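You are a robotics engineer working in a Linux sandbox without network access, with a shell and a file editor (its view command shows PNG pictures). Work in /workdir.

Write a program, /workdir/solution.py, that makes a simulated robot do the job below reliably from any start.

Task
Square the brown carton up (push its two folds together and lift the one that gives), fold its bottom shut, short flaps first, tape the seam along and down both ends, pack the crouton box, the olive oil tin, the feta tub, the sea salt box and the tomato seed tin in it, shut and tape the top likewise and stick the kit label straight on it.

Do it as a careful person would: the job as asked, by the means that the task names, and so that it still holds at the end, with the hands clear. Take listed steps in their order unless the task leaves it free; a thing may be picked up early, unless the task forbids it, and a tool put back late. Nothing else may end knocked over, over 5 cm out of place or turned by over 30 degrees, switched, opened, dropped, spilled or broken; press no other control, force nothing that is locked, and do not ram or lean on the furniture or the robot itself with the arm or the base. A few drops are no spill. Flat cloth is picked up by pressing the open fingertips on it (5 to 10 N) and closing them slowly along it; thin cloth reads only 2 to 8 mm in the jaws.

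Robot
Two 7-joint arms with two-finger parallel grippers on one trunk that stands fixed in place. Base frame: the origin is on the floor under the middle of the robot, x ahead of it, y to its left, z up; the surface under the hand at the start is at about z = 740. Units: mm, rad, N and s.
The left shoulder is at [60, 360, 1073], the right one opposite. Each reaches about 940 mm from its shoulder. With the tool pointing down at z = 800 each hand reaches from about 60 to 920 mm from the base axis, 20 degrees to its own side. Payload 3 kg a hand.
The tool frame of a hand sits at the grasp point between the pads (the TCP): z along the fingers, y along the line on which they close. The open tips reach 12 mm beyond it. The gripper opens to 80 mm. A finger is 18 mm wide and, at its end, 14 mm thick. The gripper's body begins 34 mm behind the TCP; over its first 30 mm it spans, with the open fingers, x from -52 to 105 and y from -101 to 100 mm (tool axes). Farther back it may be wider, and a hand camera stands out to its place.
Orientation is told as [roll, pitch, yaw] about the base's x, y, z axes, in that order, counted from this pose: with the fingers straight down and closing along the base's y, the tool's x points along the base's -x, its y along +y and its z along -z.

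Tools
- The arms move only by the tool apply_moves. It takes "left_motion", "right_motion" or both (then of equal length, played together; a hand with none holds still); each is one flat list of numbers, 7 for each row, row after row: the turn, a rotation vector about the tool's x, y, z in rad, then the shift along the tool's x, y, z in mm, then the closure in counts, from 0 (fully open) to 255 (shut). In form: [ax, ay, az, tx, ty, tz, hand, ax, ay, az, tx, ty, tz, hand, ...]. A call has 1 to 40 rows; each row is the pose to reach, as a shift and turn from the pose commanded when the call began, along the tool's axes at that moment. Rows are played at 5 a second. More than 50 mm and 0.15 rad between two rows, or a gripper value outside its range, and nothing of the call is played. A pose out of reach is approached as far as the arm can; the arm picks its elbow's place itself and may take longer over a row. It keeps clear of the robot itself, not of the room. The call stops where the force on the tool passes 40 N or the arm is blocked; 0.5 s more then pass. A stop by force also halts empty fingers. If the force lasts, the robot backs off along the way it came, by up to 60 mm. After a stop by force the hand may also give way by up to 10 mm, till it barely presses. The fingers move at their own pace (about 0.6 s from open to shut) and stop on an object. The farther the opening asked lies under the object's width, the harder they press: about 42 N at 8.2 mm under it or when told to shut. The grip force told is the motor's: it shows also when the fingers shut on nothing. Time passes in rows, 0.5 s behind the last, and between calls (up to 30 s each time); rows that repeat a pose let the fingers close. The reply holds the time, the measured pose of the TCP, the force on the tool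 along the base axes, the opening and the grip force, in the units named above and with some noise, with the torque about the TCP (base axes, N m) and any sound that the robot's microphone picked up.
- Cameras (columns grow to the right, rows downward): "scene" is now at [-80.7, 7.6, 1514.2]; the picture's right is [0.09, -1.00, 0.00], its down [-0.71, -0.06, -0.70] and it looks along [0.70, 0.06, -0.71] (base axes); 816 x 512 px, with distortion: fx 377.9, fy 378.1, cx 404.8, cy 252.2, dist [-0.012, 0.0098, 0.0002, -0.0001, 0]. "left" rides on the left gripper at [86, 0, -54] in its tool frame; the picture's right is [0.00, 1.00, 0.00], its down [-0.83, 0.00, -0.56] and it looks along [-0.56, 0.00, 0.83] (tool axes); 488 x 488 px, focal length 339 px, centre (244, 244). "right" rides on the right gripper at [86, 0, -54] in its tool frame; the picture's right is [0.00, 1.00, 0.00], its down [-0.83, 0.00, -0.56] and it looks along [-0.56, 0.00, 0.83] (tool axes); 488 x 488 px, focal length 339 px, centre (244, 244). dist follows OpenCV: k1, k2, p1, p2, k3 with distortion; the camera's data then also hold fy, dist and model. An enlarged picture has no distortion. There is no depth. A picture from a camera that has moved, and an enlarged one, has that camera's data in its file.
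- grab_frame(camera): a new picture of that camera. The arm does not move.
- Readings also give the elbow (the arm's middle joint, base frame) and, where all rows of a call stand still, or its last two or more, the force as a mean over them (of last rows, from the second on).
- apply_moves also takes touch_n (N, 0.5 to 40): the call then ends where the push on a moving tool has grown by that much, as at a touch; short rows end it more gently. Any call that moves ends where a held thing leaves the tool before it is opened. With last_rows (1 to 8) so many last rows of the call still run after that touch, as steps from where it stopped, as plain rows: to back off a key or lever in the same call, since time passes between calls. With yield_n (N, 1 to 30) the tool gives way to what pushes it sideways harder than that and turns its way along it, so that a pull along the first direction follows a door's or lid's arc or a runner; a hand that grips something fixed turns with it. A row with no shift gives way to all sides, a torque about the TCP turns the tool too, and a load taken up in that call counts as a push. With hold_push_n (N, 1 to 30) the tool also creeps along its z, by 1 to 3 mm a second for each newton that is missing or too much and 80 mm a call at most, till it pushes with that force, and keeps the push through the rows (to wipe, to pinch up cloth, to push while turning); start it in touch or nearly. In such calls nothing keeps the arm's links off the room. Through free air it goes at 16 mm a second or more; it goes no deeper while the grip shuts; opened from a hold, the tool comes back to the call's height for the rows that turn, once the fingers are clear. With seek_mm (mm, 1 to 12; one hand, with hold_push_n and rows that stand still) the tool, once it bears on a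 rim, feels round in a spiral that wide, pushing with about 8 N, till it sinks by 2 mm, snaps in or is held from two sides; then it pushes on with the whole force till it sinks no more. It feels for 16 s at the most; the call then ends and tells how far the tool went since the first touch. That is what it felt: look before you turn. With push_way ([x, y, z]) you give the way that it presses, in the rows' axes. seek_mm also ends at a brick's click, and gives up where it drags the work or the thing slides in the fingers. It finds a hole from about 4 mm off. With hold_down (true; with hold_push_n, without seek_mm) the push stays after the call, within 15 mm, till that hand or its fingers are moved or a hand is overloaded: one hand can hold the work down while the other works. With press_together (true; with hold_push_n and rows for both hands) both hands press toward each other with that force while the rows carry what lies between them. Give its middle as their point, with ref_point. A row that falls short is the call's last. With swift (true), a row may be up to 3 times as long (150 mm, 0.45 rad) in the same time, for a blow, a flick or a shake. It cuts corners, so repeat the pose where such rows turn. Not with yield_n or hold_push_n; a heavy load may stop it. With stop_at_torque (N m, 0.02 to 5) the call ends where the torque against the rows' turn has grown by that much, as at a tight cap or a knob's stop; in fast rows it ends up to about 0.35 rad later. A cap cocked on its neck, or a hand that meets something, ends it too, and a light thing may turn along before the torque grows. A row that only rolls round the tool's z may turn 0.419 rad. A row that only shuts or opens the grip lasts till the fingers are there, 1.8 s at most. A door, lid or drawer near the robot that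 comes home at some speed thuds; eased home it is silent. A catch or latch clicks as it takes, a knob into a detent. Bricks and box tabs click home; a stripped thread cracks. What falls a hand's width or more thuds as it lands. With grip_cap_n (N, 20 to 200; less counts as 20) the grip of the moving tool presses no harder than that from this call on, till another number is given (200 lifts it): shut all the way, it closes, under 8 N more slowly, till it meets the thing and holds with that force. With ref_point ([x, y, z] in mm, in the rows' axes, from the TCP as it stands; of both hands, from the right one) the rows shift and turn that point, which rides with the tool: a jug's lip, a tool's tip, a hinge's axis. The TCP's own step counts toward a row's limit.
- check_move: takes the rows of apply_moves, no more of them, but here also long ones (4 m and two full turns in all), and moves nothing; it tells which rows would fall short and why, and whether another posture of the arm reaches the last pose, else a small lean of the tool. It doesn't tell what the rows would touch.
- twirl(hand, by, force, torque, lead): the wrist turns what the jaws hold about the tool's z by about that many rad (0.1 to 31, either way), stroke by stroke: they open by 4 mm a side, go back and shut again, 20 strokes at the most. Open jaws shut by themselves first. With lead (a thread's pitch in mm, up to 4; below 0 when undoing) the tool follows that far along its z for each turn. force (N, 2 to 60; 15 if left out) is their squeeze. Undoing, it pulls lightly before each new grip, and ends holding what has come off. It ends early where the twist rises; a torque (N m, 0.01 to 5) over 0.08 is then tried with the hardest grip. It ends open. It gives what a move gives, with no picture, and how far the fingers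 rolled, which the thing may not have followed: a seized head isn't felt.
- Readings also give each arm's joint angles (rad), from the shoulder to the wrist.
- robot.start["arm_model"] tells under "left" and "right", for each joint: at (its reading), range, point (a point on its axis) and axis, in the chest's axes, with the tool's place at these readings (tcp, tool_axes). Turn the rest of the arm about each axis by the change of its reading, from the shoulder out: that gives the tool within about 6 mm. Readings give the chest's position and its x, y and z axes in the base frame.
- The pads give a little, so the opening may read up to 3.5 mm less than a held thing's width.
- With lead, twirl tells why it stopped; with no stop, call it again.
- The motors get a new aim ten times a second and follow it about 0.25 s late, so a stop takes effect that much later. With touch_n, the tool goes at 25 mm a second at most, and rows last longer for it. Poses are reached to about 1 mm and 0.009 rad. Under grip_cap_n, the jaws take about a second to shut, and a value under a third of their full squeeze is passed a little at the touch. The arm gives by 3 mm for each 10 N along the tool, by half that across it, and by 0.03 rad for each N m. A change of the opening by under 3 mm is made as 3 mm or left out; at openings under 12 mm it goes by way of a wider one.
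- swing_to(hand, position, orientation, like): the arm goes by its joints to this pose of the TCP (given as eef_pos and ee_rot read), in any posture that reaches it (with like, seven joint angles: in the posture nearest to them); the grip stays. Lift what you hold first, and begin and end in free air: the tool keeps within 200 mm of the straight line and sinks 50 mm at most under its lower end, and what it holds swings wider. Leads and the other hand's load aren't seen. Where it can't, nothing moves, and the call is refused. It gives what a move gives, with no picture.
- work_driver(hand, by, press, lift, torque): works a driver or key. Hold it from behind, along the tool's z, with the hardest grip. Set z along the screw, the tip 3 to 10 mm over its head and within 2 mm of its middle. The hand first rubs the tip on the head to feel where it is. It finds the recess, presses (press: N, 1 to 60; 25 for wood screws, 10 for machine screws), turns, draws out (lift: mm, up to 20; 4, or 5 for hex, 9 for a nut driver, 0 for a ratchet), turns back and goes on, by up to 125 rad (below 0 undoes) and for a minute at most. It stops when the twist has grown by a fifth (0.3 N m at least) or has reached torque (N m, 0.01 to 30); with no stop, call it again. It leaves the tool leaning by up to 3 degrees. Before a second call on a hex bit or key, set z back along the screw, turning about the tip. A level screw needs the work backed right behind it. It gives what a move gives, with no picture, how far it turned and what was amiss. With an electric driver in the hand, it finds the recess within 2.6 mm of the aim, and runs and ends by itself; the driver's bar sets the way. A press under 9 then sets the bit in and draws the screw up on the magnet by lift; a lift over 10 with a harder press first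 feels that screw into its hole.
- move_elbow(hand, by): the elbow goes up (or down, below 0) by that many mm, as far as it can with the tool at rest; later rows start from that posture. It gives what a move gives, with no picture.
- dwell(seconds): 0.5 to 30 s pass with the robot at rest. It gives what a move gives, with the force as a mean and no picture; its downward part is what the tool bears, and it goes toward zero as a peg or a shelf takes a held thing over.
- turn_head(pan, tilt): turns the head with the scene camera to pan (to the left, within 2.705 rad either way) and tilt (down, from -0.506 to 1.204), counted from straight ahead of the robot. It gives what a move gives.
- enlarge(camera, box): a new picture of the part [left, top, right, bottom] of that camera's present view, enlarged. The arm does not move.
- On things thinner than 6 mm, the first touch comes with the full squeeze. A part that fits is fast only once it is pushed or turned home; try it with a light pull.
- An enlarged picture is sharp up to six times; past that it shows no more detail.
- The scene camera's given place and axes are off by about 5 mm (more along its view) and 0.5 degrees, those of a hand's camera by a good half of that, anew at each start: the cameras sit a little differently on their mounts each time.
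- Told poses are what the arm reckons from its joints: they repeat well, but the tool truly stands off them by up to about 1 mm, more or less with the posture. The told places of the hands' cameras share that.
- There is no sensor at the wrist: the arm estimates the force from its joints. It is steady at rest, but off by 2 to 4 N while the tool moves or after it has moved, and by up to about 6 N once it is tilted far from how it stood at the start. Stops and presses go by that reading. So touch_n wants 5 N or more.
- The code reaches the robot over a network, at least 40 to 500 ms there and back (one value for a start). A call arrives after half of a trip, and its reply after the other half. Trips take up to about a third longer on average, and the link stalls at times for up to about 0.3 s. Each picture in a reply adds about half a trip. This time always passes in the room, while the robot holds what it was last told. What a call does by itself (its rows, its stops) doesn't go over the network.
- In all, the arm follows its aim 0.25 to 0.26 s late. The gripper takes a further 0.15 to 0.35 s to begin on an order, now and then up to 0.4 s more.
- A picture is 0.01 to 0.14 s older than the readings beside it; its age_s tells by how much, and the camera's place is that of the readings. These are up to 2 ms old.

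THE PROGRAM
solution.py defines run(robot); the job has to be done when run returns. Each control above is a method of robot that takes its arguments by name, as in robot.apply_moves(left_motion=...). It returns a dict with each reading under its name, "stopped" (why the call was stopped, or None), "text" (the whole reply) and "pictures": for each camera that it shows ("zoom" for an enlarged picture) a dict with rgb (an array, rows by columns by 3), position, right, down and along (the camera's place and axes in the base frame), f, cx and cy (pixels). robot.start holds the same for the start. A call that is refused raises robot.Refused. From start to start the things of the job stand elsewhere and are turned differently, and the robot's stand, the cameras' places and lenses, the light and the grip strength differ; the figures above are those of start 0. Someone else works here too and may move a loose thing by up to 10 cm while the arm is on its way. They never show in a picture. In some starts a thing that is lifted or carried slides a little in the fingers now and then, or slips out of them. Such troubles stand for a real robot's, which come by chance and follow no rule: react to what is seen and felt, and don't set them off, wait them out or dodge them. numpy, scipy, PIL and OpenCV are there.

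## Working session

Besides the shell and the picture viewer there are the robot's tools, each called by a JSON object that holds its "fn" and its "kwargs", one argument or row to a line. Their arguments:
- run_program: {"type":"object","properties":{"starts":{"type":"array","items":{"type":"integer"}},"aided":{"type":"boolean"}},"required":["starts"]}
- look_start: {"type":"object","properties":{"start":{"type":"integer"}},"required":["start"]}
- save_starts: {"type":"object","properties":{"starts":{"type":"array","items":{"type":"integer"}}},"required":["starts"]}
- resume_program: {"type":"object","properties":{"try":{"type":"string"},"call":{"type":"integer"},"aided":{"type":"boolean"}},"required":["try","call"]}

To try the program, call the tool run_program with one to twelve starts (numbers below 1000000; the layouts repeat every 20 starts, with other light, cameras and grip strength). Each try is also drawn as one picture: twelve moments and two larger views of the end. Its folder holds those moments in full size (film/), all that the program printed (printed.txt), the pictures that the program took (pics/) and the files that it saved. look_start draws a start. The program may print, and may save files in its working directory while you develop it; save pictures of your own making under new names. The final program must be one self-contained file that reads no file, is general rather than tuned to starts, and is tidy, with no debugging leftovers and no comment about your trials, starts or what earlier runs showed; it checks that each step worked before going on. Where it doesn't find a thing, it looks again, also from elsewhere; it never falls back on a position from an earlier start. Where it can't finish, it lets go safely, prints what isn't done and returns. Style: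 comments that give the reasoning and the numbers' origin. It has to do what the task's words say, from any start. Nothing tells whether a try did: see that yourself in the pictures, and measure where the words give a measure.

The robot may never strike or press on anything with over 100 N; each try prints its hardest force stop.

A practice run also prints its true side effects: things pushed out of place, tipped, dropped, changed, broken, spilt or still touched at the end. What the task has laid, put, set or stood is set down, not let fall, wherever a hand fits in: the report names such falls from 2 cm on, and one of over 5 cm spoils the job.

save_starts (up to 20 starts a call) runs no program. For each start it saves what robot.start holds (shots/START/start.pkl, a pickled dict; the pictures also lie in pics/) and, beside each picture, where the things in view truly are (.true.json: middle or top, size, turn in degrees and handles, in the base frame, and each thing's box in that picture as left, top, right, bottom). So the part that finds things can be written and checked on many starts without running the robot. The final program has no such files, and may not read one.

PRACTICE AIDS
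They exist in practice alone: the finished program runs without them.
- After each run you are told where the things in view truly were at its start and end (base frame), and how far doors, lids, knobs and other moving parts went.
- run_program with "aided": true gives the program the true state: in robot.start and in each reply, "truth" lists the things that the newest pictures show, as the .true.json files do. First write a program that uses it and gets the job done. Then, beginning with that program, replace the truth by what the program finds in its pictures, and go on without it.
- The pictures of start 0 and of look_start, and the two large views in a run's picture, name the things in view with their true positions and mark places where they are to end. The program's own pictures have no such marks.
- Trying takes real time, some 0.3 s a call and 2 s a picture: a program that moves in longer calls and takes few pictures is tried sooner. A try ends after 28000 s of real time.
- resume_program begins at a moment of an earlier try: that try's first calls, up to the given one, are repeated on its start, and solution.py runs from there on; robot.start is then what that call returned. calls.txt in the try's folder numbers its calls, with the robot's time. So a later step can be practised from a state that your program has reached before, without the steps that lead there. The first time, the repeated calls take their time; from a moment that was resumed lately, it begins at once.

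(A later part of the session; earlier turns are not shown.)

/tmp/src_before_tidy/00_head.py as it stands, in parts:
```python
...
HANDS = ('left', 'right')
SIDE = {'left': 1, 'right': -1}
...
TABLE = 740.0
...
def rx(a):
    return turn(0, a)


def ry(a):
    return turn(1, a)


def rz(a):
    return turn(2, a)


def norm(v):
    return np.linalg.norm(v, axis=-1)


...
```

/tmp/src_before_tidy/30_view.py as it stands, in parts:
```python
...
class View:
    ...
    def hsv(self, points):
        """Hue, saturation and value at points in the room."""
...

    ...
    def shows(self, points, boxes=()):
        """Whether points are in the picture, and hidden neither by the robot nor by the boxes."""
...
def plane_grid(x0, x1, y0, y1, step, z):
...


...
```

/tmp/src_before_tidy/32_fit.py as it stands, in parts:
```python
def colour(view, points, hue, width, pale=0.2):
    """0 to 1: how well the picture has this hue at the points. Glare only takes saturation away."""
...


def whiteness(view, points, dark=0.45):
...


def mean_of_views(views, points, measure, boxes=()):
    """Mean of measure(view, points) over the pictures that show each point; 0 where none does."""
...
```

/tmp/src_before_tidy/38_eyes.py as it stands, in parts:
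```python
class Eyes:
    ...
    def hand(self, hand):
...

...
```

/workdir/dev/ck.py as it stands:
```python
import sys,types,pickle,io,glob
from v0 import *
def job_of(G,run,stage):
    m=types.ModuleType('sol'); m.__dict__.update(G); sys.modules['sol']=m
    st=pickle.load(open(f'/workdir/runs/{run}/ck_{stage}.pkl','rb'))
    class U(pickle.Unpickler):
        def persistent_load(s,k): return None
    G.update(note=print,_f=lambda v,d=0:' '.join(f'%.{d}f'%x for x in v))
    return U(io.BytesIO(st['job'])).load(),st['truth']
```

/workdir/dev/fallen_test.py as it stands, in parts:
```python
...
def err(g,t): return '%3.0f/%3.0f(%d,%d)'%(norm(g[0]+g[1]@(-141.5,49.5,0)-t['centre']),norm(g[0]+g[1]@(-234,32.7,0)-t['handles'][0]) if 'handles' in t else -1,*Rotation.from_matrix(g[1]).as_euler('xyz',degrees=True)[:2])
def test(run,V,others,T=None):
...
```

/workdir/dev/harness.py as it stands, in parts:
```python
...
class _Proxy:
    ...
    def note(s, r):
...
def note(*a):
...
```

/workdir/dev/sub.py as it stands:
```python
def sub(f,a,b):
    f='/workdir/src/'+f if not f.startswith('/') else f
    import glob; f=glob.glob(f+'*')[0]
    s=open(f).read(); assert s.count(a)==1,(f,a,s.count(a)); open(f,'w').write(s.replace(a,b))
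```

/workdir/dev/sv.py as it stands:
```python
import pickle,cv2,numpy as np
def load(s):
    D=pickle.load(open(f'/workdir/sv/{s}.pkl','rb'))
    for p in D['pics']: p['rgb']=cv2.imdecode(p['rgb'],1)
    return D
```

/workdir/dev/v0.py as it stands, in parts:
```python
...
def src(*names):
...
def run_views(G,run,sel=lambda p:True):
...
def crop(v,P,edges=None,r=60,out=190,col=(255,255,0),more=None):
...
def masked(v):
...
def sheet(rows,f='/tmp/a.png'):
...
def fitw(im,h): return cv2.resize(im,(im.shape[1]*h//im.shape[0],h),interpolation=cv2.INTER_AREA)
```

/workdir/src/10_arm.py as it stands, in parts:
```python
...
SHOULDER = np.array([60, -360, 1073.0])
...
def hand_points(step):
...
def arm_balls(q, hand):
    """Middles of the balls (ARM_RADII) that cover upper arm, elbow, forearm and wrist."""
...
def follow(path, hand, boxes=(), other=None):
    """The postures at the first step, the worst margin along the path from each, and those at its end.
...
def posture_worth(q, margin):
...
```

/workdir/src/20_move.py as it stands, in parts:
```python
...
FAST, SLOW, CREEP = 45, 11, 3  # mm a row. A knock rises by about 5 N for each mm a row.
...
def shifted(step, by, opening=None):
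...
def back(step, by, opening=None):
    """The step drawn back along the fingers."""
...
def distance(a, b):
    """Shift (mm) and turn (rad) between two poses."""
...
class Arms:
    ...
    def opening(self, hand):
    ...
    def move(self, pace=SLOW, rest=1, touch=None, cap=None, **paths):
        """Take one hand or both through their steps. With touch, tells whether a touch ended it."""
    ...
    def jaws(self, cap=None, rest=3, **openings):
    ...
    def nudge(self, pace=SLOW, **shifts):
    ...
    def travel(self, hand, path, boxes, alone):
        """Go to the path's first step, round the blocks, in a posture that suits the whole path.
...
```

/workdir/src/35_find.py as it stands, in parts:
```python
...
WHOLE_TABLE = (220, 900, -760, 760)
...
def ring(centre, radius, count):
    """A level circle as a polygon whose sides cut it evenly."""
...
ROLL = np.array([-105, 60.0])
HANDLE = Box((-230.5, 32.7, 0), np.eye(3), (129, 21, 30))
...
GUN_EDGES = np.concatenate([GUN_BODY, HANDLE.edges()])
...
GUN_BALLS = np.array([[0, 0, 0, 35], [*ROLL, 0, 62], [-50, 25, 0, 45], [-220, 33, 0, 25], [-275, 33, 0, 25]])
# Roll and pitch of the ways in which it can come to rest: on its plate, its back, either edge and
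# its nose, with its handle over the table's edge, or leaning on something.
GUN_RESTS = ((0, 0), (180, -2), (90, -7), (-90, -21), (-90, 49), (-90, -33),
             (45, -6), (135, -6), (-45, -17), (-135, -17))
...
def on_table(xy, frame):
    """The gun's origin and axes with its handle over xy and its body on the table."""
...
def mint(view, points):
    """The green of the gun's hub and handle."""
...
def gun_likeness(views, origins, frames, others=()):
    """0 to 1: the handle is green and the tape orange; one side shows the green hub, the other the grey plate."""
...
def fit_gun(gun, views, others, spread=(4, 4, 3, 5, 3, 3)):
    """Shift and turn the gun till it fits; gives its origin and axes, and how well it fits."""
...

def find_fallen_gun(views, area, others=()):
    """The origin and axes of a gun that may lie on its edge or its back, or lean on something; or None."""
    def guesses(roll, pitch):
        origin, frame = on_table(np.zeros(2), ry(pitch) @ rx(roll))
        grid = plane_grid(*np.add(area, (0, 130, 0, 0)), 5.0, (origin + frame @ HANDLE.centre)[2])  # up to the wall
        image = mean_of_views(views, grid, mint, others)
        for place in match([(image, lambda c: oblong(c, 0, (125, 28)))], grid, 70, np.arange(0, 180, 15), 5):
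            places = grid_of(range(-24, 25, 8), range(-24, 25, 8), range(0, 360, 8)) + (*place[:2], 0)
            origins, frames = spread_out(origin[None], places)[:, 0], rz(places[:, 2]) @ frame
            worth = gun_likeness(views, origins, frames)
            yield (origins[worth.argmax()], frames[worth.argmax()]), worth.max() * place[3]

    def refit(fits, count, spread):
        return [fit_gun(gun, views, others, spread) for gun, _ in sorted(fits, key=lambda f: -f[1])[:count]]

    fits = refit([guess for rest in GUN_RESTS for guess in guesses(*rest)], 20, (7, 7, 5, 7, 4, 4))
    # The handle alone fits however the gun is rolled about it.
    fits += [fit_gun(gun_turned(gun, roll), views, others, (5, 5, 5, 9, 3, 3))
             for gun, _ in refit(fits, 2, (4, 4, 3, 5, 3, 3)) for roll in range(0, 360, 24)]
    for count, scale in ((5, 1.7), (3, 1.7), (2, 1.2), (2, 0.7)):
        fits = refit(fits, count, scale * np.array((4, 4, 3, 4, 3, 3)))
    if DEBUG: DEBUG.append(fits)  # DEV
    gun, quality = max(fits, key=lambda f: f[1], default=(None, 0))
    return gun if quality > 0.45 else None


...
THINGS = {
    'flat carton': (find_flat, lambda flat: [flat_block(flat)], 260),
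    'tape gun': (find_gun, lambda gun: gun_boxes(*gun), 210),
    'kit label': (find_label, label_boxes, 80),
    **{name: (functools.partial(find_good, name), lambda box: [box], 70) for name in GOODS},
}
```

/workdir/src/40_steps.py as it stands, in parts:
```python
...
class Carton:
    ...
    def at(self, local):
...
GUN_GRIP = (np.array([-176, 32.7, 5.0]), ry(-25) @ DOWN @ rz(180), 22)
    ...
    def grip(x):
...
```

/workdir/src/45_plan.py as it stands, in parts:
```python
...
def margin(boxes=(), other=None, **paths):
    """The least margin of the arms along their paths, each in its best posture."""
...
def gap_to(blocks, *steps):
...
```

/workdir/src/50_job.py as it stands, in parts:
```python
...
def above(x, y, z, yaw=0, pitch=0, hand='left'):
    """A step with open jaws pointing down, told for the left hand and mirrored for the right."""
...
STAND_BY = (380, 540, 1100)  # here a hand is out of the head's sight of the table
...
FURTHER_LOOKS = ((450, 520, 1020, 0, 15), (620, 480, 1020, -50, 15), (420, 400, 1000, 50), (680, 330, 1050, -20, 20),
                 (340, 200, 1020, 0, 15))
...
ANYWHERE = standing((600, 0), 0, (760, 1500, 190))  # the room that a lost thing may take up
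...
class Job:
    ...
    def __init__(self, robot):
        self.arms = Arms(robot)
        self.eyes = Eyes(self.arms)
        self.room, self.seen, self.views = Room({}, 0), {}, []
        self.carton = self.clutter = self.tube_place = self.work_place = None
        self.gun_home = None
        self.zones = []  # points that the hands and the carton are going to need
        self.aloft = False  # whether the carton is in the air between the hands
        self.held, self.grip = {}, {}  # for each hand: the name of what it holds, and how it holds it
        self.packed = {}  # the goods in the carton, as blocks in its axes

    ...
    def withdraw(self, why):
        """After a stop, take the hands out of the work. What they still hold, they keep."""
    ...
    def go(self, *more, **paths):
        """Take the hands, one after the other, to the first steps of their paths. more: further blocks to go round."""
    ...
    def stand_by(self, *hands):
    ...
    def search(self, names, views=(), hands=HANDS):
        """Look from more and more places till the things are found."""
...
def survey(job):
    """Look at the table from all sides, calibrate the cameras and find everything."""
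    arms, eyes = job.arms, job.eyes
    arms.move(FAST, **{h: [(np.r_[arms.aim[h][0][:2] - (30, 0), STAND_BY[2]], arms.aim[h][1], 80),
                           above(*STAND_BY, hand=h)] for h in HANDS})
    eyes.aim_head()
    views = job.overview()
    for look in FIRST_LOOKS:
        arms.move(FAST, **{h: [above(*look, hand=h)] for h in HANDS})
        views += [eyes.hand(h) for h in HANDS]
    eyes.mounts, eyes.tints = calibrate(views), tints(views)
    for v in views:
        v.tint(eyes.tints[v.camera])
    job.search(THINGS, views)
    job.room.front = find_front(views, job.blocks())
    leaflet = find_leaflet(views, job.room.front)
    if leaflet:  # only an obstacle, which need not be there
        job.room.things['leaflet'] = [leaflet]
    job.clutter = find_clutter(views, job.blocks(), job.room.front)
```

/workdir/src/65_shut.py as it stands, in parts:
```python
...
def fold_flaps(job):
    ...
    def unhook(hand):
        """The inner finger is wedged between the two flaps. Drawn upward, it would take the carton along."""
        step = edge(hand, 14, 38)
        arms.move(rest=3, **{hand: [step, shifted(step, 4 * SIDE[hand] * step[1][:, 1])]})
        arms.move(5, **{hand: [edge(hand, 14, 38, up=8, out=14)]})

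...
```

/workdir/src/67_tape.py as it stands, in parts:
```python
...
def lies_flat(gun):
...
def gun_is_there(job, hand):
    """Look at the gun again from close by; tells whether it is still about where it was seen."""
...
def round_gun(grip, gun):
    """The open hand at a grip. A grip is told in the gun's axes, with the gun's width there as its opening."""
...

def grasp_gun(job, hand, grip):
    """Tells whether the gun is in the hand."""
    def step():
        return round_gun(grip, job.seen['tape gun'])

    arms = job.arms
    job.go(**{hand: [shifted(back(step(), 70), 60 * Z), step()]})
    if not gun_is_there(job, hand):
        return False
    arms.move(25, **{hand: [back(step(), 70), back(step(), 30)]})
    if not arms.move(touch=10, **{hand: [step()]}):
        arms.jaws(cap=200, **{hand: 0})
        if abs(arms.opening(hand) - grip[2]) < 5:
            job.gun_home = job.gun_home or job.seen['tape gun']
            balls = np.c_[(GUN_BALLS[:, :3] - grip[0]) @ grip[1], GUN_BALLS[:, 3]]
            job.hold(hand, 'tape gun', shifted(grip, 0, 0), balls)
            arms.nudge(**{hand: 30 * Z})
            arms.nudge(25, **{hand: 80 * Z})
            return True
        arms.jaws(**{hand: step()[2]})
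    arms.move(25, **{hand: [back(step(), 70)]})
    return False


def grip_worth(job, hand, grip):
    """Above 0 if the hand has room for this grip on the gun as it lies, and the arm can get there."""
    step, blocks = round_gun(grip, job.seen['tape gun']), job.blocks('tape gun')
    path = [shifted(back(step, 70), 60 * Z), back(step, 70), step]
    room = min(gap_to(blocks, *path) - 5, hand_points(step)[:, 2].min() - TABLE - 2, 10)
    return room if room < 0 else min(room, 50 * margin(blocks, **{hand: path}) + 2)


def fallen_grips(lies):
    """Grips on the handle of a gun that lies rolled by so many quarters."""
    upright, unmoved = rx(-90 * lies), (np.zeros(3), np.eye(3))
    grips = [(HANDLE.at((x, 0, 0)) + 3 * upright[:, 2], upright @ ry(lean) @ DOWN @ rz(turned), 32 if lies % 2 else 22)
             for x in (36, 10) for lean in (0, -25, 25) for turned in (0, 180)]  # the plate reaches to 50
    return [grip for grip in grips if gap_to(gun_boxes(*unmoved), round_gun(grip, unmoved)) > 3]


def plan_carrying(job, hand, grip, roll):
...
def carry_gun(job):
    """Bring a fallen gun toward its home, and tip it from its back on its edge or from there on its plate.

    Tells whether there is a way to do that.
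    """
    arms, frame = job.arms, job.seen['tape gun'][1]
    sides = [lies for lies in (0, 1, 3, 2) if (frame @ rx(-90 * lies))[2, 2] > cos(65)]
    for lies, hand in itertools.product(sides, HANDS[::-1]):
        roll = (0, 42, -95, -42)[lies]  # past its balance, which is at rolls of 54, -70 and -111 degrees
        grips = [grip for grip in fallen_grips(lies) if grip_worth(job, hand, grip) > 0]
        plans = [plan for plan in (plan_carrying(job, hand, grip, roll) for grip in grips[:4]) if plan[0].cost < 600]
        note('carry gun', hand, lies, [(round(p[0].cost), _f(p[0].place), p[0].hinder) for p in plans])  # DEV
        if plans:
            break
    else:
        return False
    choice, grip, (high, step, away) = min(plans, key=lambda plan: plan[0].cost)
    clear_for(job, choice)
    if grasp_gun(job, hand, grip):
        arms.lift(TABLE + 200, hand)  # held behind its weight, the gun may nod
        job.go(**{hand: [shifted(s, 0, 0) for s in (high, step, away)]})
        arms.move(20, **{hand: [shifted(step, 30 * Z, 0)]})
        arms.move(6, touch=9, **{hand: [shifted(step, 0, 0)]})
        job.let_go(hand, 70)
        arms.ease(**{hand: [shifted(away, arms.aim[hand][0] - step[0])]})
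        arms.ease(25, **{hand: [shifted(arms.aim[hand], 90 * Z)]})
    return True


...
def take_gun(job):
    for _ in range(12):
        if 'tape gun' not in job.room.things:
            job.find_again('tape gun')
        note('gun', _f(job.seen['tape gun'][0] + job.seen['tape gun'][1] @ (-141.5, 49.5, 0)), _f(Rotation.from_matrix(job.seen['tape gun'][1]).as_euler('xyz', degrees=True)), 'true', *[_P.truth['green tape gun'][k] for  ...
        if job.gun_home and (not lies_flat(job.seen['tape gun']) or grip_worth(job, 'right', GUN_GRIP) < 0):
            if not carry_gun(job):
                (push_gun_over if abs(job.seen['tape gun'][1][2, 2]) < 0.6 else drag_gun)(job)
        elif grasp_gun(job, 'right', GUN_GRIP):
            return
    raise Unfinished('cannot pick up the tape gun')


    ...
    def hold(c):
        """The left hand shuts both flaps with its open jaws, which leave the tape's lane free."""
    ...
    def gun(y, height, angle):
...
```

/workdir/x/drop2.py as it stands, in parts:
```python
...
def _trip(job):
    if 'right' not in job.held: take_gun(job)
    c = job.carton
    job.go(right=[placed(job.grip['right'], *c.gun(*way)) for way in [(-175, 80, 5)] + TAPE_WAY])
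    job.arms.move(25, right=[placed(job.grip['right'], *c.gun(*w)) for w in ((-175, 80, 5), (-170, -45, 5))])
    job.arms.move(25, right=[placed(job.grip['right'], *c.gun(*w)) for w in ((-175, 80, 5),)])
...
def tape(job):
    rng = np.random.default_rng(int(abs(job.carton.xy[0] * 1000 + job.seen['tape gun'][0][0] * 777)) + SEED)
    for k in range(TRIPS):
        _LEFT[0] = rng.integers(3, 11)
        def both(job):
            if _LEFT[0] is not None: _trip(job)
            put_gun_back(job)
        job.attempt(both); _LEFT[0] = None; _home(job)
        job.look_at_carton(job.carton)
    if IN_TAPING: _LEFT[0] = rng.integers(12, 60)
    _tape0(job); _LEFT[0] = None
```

```bash
cd /workdir && cat > /tmp/e.py <<'E'
from sub import sub
sub('65_','''        arms.move(rest=3, **{hand: [step, shifted(step, 4 * SIDE[hand] * step[1][:, 1])]})
''','''        loose = shifted(step, 4 * SIDE[hand] * step[1][:, 1])
        try:
            arms.move(rest=3, **{hand: [step, loose]})
        except Stopped:  # the jolt of the opening jaws can stop the call
            arms.move(CREEP, rest=3, **{hand: [loose]})
''')
sub('35_','(-90, -21), (-90, 49), (-90, -33),','(-90, -21), (-90, 26), (-90, 49), (-90, -33),')
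sub('35_','''# its nose, with its handle over''','''# its blade or nose, with its handle over''')
sub('50_','''        self.gun_home = None
''','''        self.gun_home, self.gun_taken = None, False
        self.missed = []  # each hand and step of a grip on the gun that the arm did not get to
''')
sub('50_','''    job.search(THINGS, views)
''','''    job.search(THINGS, views)
    job.gun_home = job.seen['tape gun']
''')
s=open('src/67_tape.py').read()
a=s.index('def grasp_gun'); b=s.index('def fallen_grips')
s=s[:a]+'''def grasp_gun(job, hand, grip):
    """Tells whether the gun is in the hand."""
    def step():
        return round_gun(grip, job.seen['tape gun'])

    arms = job.arms
    try:
        job.go(**{hand: [shifted(back(step(), 70), 60 * Z), step()]})
        if not gun_is_there(job, hand):
            return False
        arms.move(25, **{hand: [back(step(), 70), back(step(), 30)]})
        touched = arms.move(touch=10, **{hand: [step()]})
    except Stopped as why:  # close to its shoulder the arm keeps more room than its geometry tells
        note('missed', hand, str(why)[:60])  # DEV
        job.missed.append((hand, step()))
        job.withdraw(str(why))
        return False
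    if not touched:
        arms.jaws(cap=200, **{hand: 0})
        if abs(arms.opening(hand) - grip[2]) < 5:
            balls = np.c_[(GUN_BALLS[:, :3] - grip[0]) @ grip[1], GUN_BALLS[:, 3]]
            job.hold(hand, 'tape gun', shifted(grip, 0, 0), balls)
            if not job.gun_taken:  # it goes back to where it is first taken, in case someone has moved it
                job.gun_home, job.gun_taken = job.seen['tape gun'], True
            arms.nudge(**{hand: 30 * Z})
            arms.nudge(25, **{hand: 80 * Z})
            return True
        arms.jaws(**{hand: step()[2]})
    arms.move(25, **{hand: [back(step(), 70)]})
    return False


def missed_before(job, hand, grip):
    step = round_gun(grip, job.seen['tape gun'])
    return any(h == hand and np.less(distance(step, missed), (15, 0.15)).all() for h, missed in job.missed)


def can_grip(job, hand, grip):
    """Whether the hand has room for this grip on the gun as it lies, and the arm can get there."""
    step, blocks = round_gun(grip, job.seen['tape gun']), job.blocks('tape gun')
    path = [shifted(back(step, 70), 60 * Z), back(step, 70), step]
    return (not missed_before(job, hand, grip) and gap_to(blocks, *path) > 5
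            and hand_points(step)[:, 2].min() > TABLE + 2 and margin(blocks, **{hand: path}) > -0.04)


'''+s[b:]
s=s.replace("if grip_worth(job, hand, grip) > 0]","if can_grip(job, hand, grip)]")
s=s.replace('''        if job.gun_home and (not lies_flat(job.seen['tape gun']) or grip_worth(job, 'right', GUN_GRIP) < 0):
            if not carry_gun(job):
                (push_gun_over if abs(job.seen['tape gun'][1][2, 2]) < 0.6 else drag_gun)(job)
        elif grasp_gun(job, 'right', GUN_GRIP):
            return
''','''        untouched = not job.gun_taken and not missed_before(job, 'right', GUN_GRIP)
        if lies_flat(job.seen['tape gun']) and (untouched or can_grip(job, 'right', GUN_GRIP)):
            if grasp_gun(job, 'right', GUN_GRIP):
                return
            continue
        job.gun_taken = True
        if not carry_gun(job):
            (push_gun_over if abs(job.seen['tape gun'][1][2, 2]) < 0.6 else drag_gun)(job)
''').replace("    for _ in range(12):\n        if 'tape gun' not in","    for _ in range(16):\n        if 'tape gun' not in")
open('src/67_tape.py','w').write(s)
E
./py /tmp/e.py; grep -n "gun_home\|grip_worth" src/*.py | cut -c1-150; cat > /tmp/t.py <<'E'
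from fallen_test import *
for run,a in (('106_start3',279),('106_start2',333)):
    job,_=job_of(G,run,'tape_bottom'); o=job.blocks('tape gun')
    V=run_views(G,run,lambda p:p['call']>=a)
    for n in (5,7,15): test(run,V[:n],o)
E
./py /tmp/t.py
```

```text
src/50_job.py:32:        self.gun_home, self.gun_taken = None, False
src/50_job.py:213:    job.gun_home = job.seen['tape gun']
src/67_tape.py:52:                job.gun_home, job.gun_taken = job.seen['tape gun'], True
src/67_tape.py:93:    home = Box(job.gun_home[0] + job.gun_home[1] @ HANDLE.centre, job.gun_home[1], (0, 0, 0))
src/67_tape.py:192:    step = placed(job.grip['right'], *job.gun_home)
src/67_tape.py:198:    job.put('tape gun', job.gun_home)
106_start3 5 8s 0.74:  3/  4(-89,26) L0.94 0.74:  3/  4(-90,26) L0.93
106_start3 7 10s 0.71:  3/  4(-89,26) L0.93 0.71:  3/  4(-89,26) L0.92
106_start3 15 17s 0.28:891/958(43,-15) L0.80 0.27:901/958(43,-8) L0.75
106_start2 5 6s 0.24: 98/138(30,-7) L0.47 0.23: 96/141(30,-5) L0.47
106_start2 7 9s 0.31:848/891(-91,-33) L0.85 0.27:848/893(-91,-32) L0.64
106_start2 15 17s 0.33:834/893(50,-12) L0.69 0.30:838/894(50,-7) L0.67
```

```bash
cd /workdir && cat > /tmp/e.py <<'E'
s=open('src/35_find.py').read()
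a=s.index('def find_fallen_gun'); b=s.index('    def refit(fits')
s=s[:a]+'''def gun_guesses(views, area, step=8.0):
    """For each way in which the gun can rest, the places where a green bar leads to a lump that is no wood."""
    def mean(volume, points, gun):
        cells = np.rint((gun[0] + points @ gun[1].T - TABLE * Z) / step).astype(int)
        return np.mean([np.roll(volume[np.clip(k, 0, len(grid) - 1)], (-i, -j), (0, 1)) for i, j, k in cells], 0)

    def no_wood(view, points):
        return np.maximum(colour(view, points, 30, 16, 0.55), whiteness(view, points, 0.1))

    grid = np.array([plane_grid(*area, step, TABLE + z) for z in np.arange(0, 220, step)])
    green = mean_of_views(views, grid, mint)
    lump = green + mean_of_views(views, grid, no_wood)
    bar = HANDLE.at(np.outer(np.linspace(-54, 42, 5), X))
    beside = np.concatenate([bar[::2] + by for by in (34 * Y, -34 * Y, 38 * Z, -38 * Z)])
    body = np.r_[ring((*ROLL, 0), 38, 7)[:, 0], [(-50, 25, 0), (-25, 12, 0)]]
    for roll, pitch in GUN_RESTS:
        guns = [on_table(np.zeros(2), rz(yaw) @ ry(pitch) @ rx(roll)) for yaw in range(0, 360, 8)]
        worth = np.array([(mean(green, bar, g) - mean(green, beside, g)) * mean(lump, body, g) for g in guns])
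        for _ in range(4):
            n, i, j = np.unravel_index(worth.argmax(), worth.shape)
            origin, frame = guns[n][0] + grid[0, i, j] * (1, 1, 0), guns[n][1]
            yield (origin, frame), worth[n, i, j] * gun_likeness(views, origin[None], frame[None])[0]
            worth[:, norm(grid[0] - grid[0, i, j]) < 60] = 0


def find_fallen_gun(views, area, others=()):
    """The origin and axes of a gun that may lie on its edge or its back, or lean on something; or None."""
'''+s[b:]
s=s.replace("    fits = refit([guess for rest in GUN_RESTS for guess in guesses(*rest)], 20, (7, 7, 5, 7, 4, 4))","    fits = refit(gun_guesses(views, np.add(area, (-60, 150, 0, 0))), 20, (7, 7, 5, 7, 4, 4))  # as far as the wall")
open('src/35_find.py','w').write(s)
E
./py /tmp/e.py; ./py /tmp/t.py; ./py dev/fallen_test.py | cut -c1-110
```

```text
106_start3 5 4s 0.74:  3/  4(-89,26) L0.94 0.73:  3/  4(-89,26) L0.93
106_start3 7 5s 0.70:  3/  4(-89,26) L0.93 0.70:  3/  4(-89,25) L0.93
106_start3 15 9s 0.66:  3/  3(-89,25) L0.73 0.66:  3/  3(-89,25) L0.73
106_start2 5 4s 0.40:841/892(50,-7) L0.74 0.40:841/892(50,-7) L0.79
106_start2 7 5s 0.35:842/891(50,-6) L0.73 0.31:838/894(50,-7) L0.69
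106_start2 15 9s 0.34:841/892(51,-7) L0.71 0.33:841/892(50,-7) L0.72
111 5 4s 0.62:  2/ -1(-175,3) L0.64 0.62:  2/ -1(-176,3) L0.64
111 7 5s 0.67:  1/ -1(-176,3) L0.79 0.66:  1/ -1(-175,3) L0.79
111 11 7s 0.65:  1/ -1(-175,3) L0.93 0.65:  1/ -1(-176,3) L0.93
  refit 0.60   2/ -1(-175,3)
112 5 4s 0.69: 32/ -1(127,-1) L0.90 0.69: 32/ -1(127,-1) L0.90
[ 899.66696856 -291.24283478  783.23462171]
112 5 4s 0.70: 32/ -1(127,-1) L0.90 0.69: 32/ -1(127,-1) L0.90
[ 899.47383761 -290.67260007  783.44145747]
  refit 0.56  30/ -1(131,-3)
090_start53 5 4s 0.32:  2/  3(-90,-28) L0.31 0.32:  2/  3(-90,-28) L0.31
090_start53 9 6s 0.29:  2/  2(-89,-28) L0.31 0.29:  2/  2(-90,-28) L0.31
090_start53 15 9s 0.53:  2/  3(-90,-28) L0.58 0.53:  2/  3(-90,-28) L0.58
090_start53 5 4s 0.65:  3/  4(-90,48) L0.73 0.64:  3/  4(-90,48) L0.72
  refit 0.68   3/  4(-90,46)
089_start53 5 4s 0.70:  3/  4(-91,48) L0.97 0.70:  3/  4(-91,48) L0.97
089_start53 9 7s 0.62:  3/  4(-90,48) L0.89 0.62:  3/  4(-89,48) L0.88
089_start53 15 10s 0.62:  3/  4(-89,48) L0.86 0.61:  3/  4(-89,48) L0.86
084_start53 5 4s 0.72:  2/  3(-89,-21) L0.87 0.72:  2/  3(-90,-21) L0.87
084_start53 9 6s 0.71:  2/  3(-90,-21) L0.92 0.71:  2/  3(-90,-21) L0.92
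084_start53 15 9s 0.70:  2/  2(-90,-21) L0.90 0.70:  2/  2(-90,-21) L0.90
077_start15 5 3s 0.35:  5/  8(176,-2) L0.35 0.35:  5/  8(176,-2) L0.35
077_start15 8 4s 0.62:  3/  4(-176,-1) L0.91 0.62:  3/  5(-176,-1) L0.91
092_start53 4 4s 0.67:  3/  2(-176,0) L0.98 0.67:  3/  2(-176,0) L0.98
   refit 0.61   4/  4(-173,-2)   refit 0.56   3/  2(-178,0)   refit 0.64   3/  4(-175,-1)   refit 0.57   3/  4
092_start53 4 4s 0.67:  3/  2(-176,0) L0.98 0.67:  3/  2(-176,0) L0.98
   refit 0.57   4/  4(-173,-1)   refit 0.55   3/  3(-177,-1)   refit 0.64   3/  4(-175,-1)   refit 0.57   3/  
092_start53 4 4s 0.67:  3/  2(-176,0) L0.98 0.67:  3/  2(-176,0) L0.98
   refit 0.61   4/  4(-173,-2)   refit 0.55   3/  2(-177,0)   refit 0.66   3/  5(-175,-2)   refit 0.57   3/  3
092_start53 8 7s 0.64:  2/  2(-176,0) L0.96 0.63:  2/  2(-176,0) L0.96
   refit 0.62   4/  5(-173,0)   refit 0.56   3/  2(-178,0)   refit 0.65   3/  4(-175,-1)   refit 0.57   3/  4(
092_start53 14 10s 0.62:  3/  2(-178,0) L0.96 0.62:  3/  2(-178,0) L0.96
   refit 0.62   4/  4(179,0)   refit 0.56   3/  2(-178,0)   refit 0.65   3/  4(-175,-1)   refit 0.57   3/  3(-
```

```bash
cd /workdir && cat > /tmp/t2.py <<'E'
from fallen_test import *
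from gun_truth import gun_truth
run='106_start2'; job,_=job_of(G,run,'tape_bottom'); o=job.blocks('tape gun')
V=run_views(G,run,lambda p:p['call']>=333); T=V[-1].info['truth']['green tape gun']
F=rz(30)@ry(26)@rx(-90); g=(np.array(T['centre'])-F@(-141.5,49.5,0),F)
for n in (5,15):
    g2,q=fit_gun(g,V[:n],o); print('%.2f'%q,err(g2,T),gun_likeness(V[:n],g2[0][None],g2[1][None],o))
H=g2[0]+HANDLE.at(np.outer(np.linspace(-58,44,4),X))@g2[1].T
ims=[]
for v in V:
    if v.shows(H).any(): print(v.info['call'],v.camera,*[np.round(a,2) for a in v.hsv(H)],mint(v,H).round(1)); ims.append(crop(v,np.array(T['centre'],float),g2[0]+GUN_EDGES@g2[1].T,r=190,out=300))
sheet([ims[:6]])
for gg,w in sorted(gun_guesses(V[:5],np.add(WHOLE_TABLE,(-60,150,0,0))),key=lambda f:-f[1])[:30]: print('%.2f'%w,err(gg,T),end=' | ')
E
./py /tmp/t2.py
```

```text
0.04   3/  3(-88,27) [0.04571675]
0.28   1/  2(-88,26) [0.33314235]
337 right [139.13 146.68 144.   142.56] [0.38 0.28 0.38 0.37] [0.38 0.8  0.75 0.74] [1. 1. 1. 1.]
358 right [144.99 145.46 146.37 143.6 ] [0.38 0.21 0.26 0.3 ] [0.67 0.81 0.77 0.75] [1. 1. 1. 1.]
374 right [146.65 161.01 167.12 159.01] [0.34 0.   0.01 0.01] [0.78 1.   1.   1.  ] [1. 0. 0. 0.]
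0.49  45/ 51(-90,49) | 0.30  41/185(-90,-33) | 0.28 947/1032(-89,-20) | 0.27  93/124(-44,-17) | 0.27 860/897(45,-5) | 0.24 868/986(0,0) | 0.23  98/140(135,-6) | 0.22 864/994(-45,-16) | 0.21 877/989(45,-6) | 0.20  19/ 19(-90,25) | 0.19 976/1048(45,-5) | 0.18 956/1051(-90,-33) | 0.18 970/1040(90,-6) | 0.18 914/1023(-45,-17) | 0.15 883/886(0,0) | 0.14 826/797(-90,26) | 0.14 800/924(-90,-33) | 0.14 910/906(-90,49) | 0.13 799/930(90,-6) | 0.13 965/1018(-135,-17) | 0.13 859/897(-135,-17) | 0.13 763/887(-90,-20) | 0.12  96/134(180,-2) | 0.12 123/149(-135,-17) | 0.11 879/1015(-90,-20) | 0.11 866/880(-90,49) | 0.11 111/134(0,0) | 0.10 756/887(-45,-17) | 0.10 942/1023(135,-5) | 0.10 956/1043(89,-6) | 
```

View /tmp/a.png

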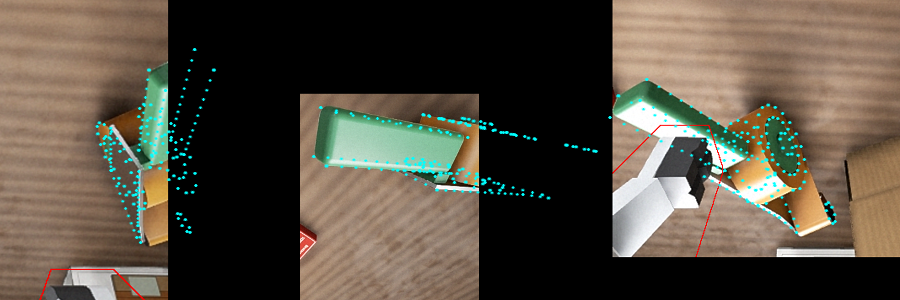

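```bash
cd /workdir && cat > /tmp/t2.py <<'E'
from fallen_test import *
run='106_start2'
V=run_views(G,run,lambda p:p['call']>=333)
ims=[fitw(masked(v),260) for v in V]
sheet([ims[1:3]+[ims[4]],ims[6::2]])
E
./py /tmp/t2.py
```

```text
(no output)
```

View /tmp/a.png

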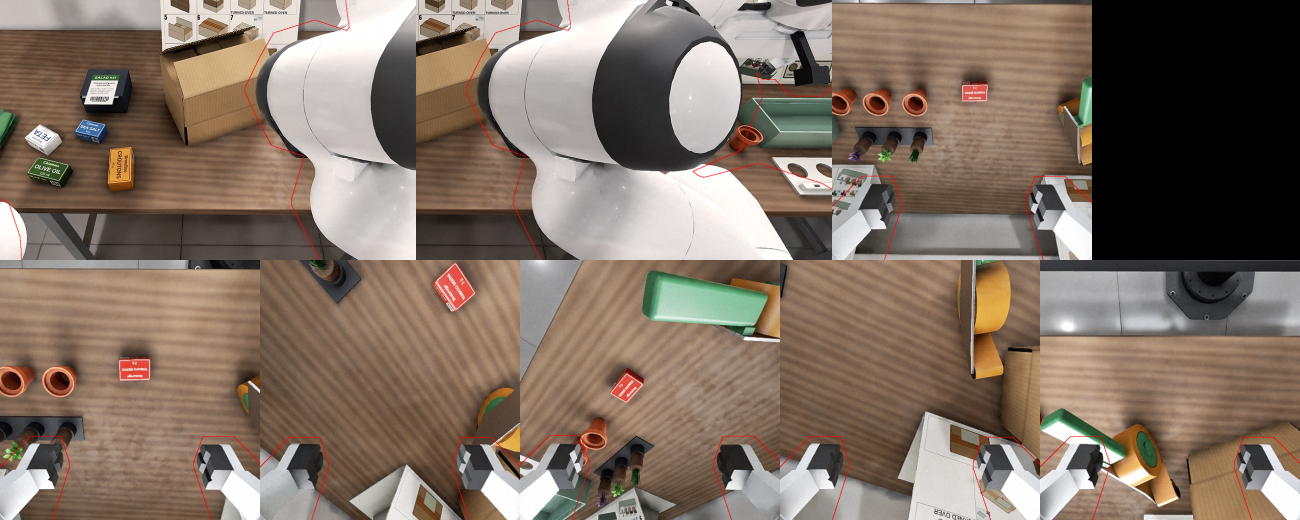

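```bash
cd /workdir && cat > /tmp/e.py <<'E'
from sub import sub
sub('20_','''    def travel(self, hand, path, boxes, alone):''','''    def travel(self, hand, path, boxes, alone, aside):''')
sub('20_','''        alone: the other arm stays where it is while this one is on the path.
''','''        alone: the other arm stays where it is while this one is on the path.
        aside: the elbow is to be no further in than the shoulder, so that the head sees past it.
''')
sub('20_','''        goal = q[(worth''','''        if aside:
            worth -= 0.005 * np.maximum(0, arm_balls(q, 'right')[:, 3:5, 1].mean(1) - SHOULDER[1])
        goal = q[(worth''')
sub('50_','''    def go(self, *more, **paths):''','''    def go(self, *more, aside=False, **paths):''')
sub('50_','''blocks, len(paths) == 1)''','''blocks, len(paths) == 1, aside)''')
sub('50_','''    def stand_by(self, *hands):
        self.go(**{h''','''    def stand_by(self, *hands, aside=False):
        self.go(aside=aside, **{h''')
sub('50_','''        self.go(ANYWHERE, **{h: [above(*STAND_BY, hand=h)] for h in hands})''','''        self.go(ANYWHERE, aside=True, **{h: [above(*STAND_BY, hand=h)] for h in hands})''')
sub('50_','''        self.stand_by(*HANDS)
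        views, before''','''        self.stand_by(*HANDS, aside=True)
        views, before''')
sub('50_','''FURTHER_LOOKS = ((450, 520, 1020, 0, 15), (620, 480, 1020, -50, 15), (420, 400, 1000, 50), (680, 330, 1050, -20, 20),
                 (340, 200, 1020, 0, 15))''','''FURTHER_LOOKS = ((420, 320, 1140, 0, 10), (450, 520, 1020, 0, 15), (620, 420, 1100, -50, 15), (420, 400, 1000, 50),
                 (680, 330, 1050, -20, 20), (340, 200, 1020, 0, 15))''')
E
./py /tmp/e.py; grep -n "travel(" src/*.py; sed -i "s/^    job.go(right=\[placed/    job.stand_by('left'); job.go(right=[placed/" x/drop2.py; sed -i 's/rng.integers(3, 11)/rng.integers(4, 15)/' x/drop2.py; cat > /tmp/t2.py <<'E'
from v0 import *
G=src(); globals().update(G)
for l in (STAND_BY,)+FURTHER_LOOKS:
    s=above(*l,hand='right'); q,m,_=follow([s],'right'); w=posture_worth(q,m); e=arm_balls(q,'right')[:,3:5].mean(1); w2=w-0.005*np.maximum(0,e[:,1]+360)
    print(l,'%.2f'%m.max(),e[w.argmax()].round(),e[w2.argmax()].round(),q[w2.argmax()].round(1))
E
./py /tmp/t2.py; ./py dev/build.py --extra x/drop2.py --until turn_upright --set "SEED=1;TRIPS=3;IN_TAPING=0"
```

```text
src/20_move.py:178:    def travel(self, hand, path, boxes, alone, aside):
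src/50_job.py:102:            self.arms.travel(hand, path, blocks, len(paths) == 1, aside)
(380, 540, 1100) 0.40 [ -62. -367. 1376.] [ -62. -367. 1376.] [-0.2 -0.6 -0.3  2.6 -0.2  1.2 -0.3]
(420, 320, 1140, 0, 10) 0.40 [ -20. -369. 1390.] [ -20. -369. 1390.] [ 0.1 -0.5 -0.   2.4  0.   1.5  0.1]
(450, 520, 1020, 0, 15) 0.40 [  79. -386. 1398.] [  79. -386. 1398.] [-0.  -0.2 -0.3  2.4 -0.2  1.2 -0.3]
(620, 420, 1100, -50, 15) 0.40 [ 180. -361. 1377.] [ 180. -361. 1377.] [ 0.1  0.1 -0.1  1.8 -0.2  1.4 -0.9]
(420, 400, 1000, 50) 0.39 [  -2. -279. 1383.] [ -14. -371. 1391.] [ 0.  -0.5 -0.1  2.7 -0.1  0.9  0.8]
(680, 330, 1050, -20, 20) 0.40 [ 275. -341. 1318.] [ 277. -369. 1316.] [-0.2  0.5  0.3  1.4 -0.2  1.6 -0.2]
(340, 200, 1020, 0, 15) 0.40 [ -21. -373. 1389.] [ -21. -373. 1389.] [ 0.3 -0.5  0.1  2.7  0.2  1.2  0.3]
```

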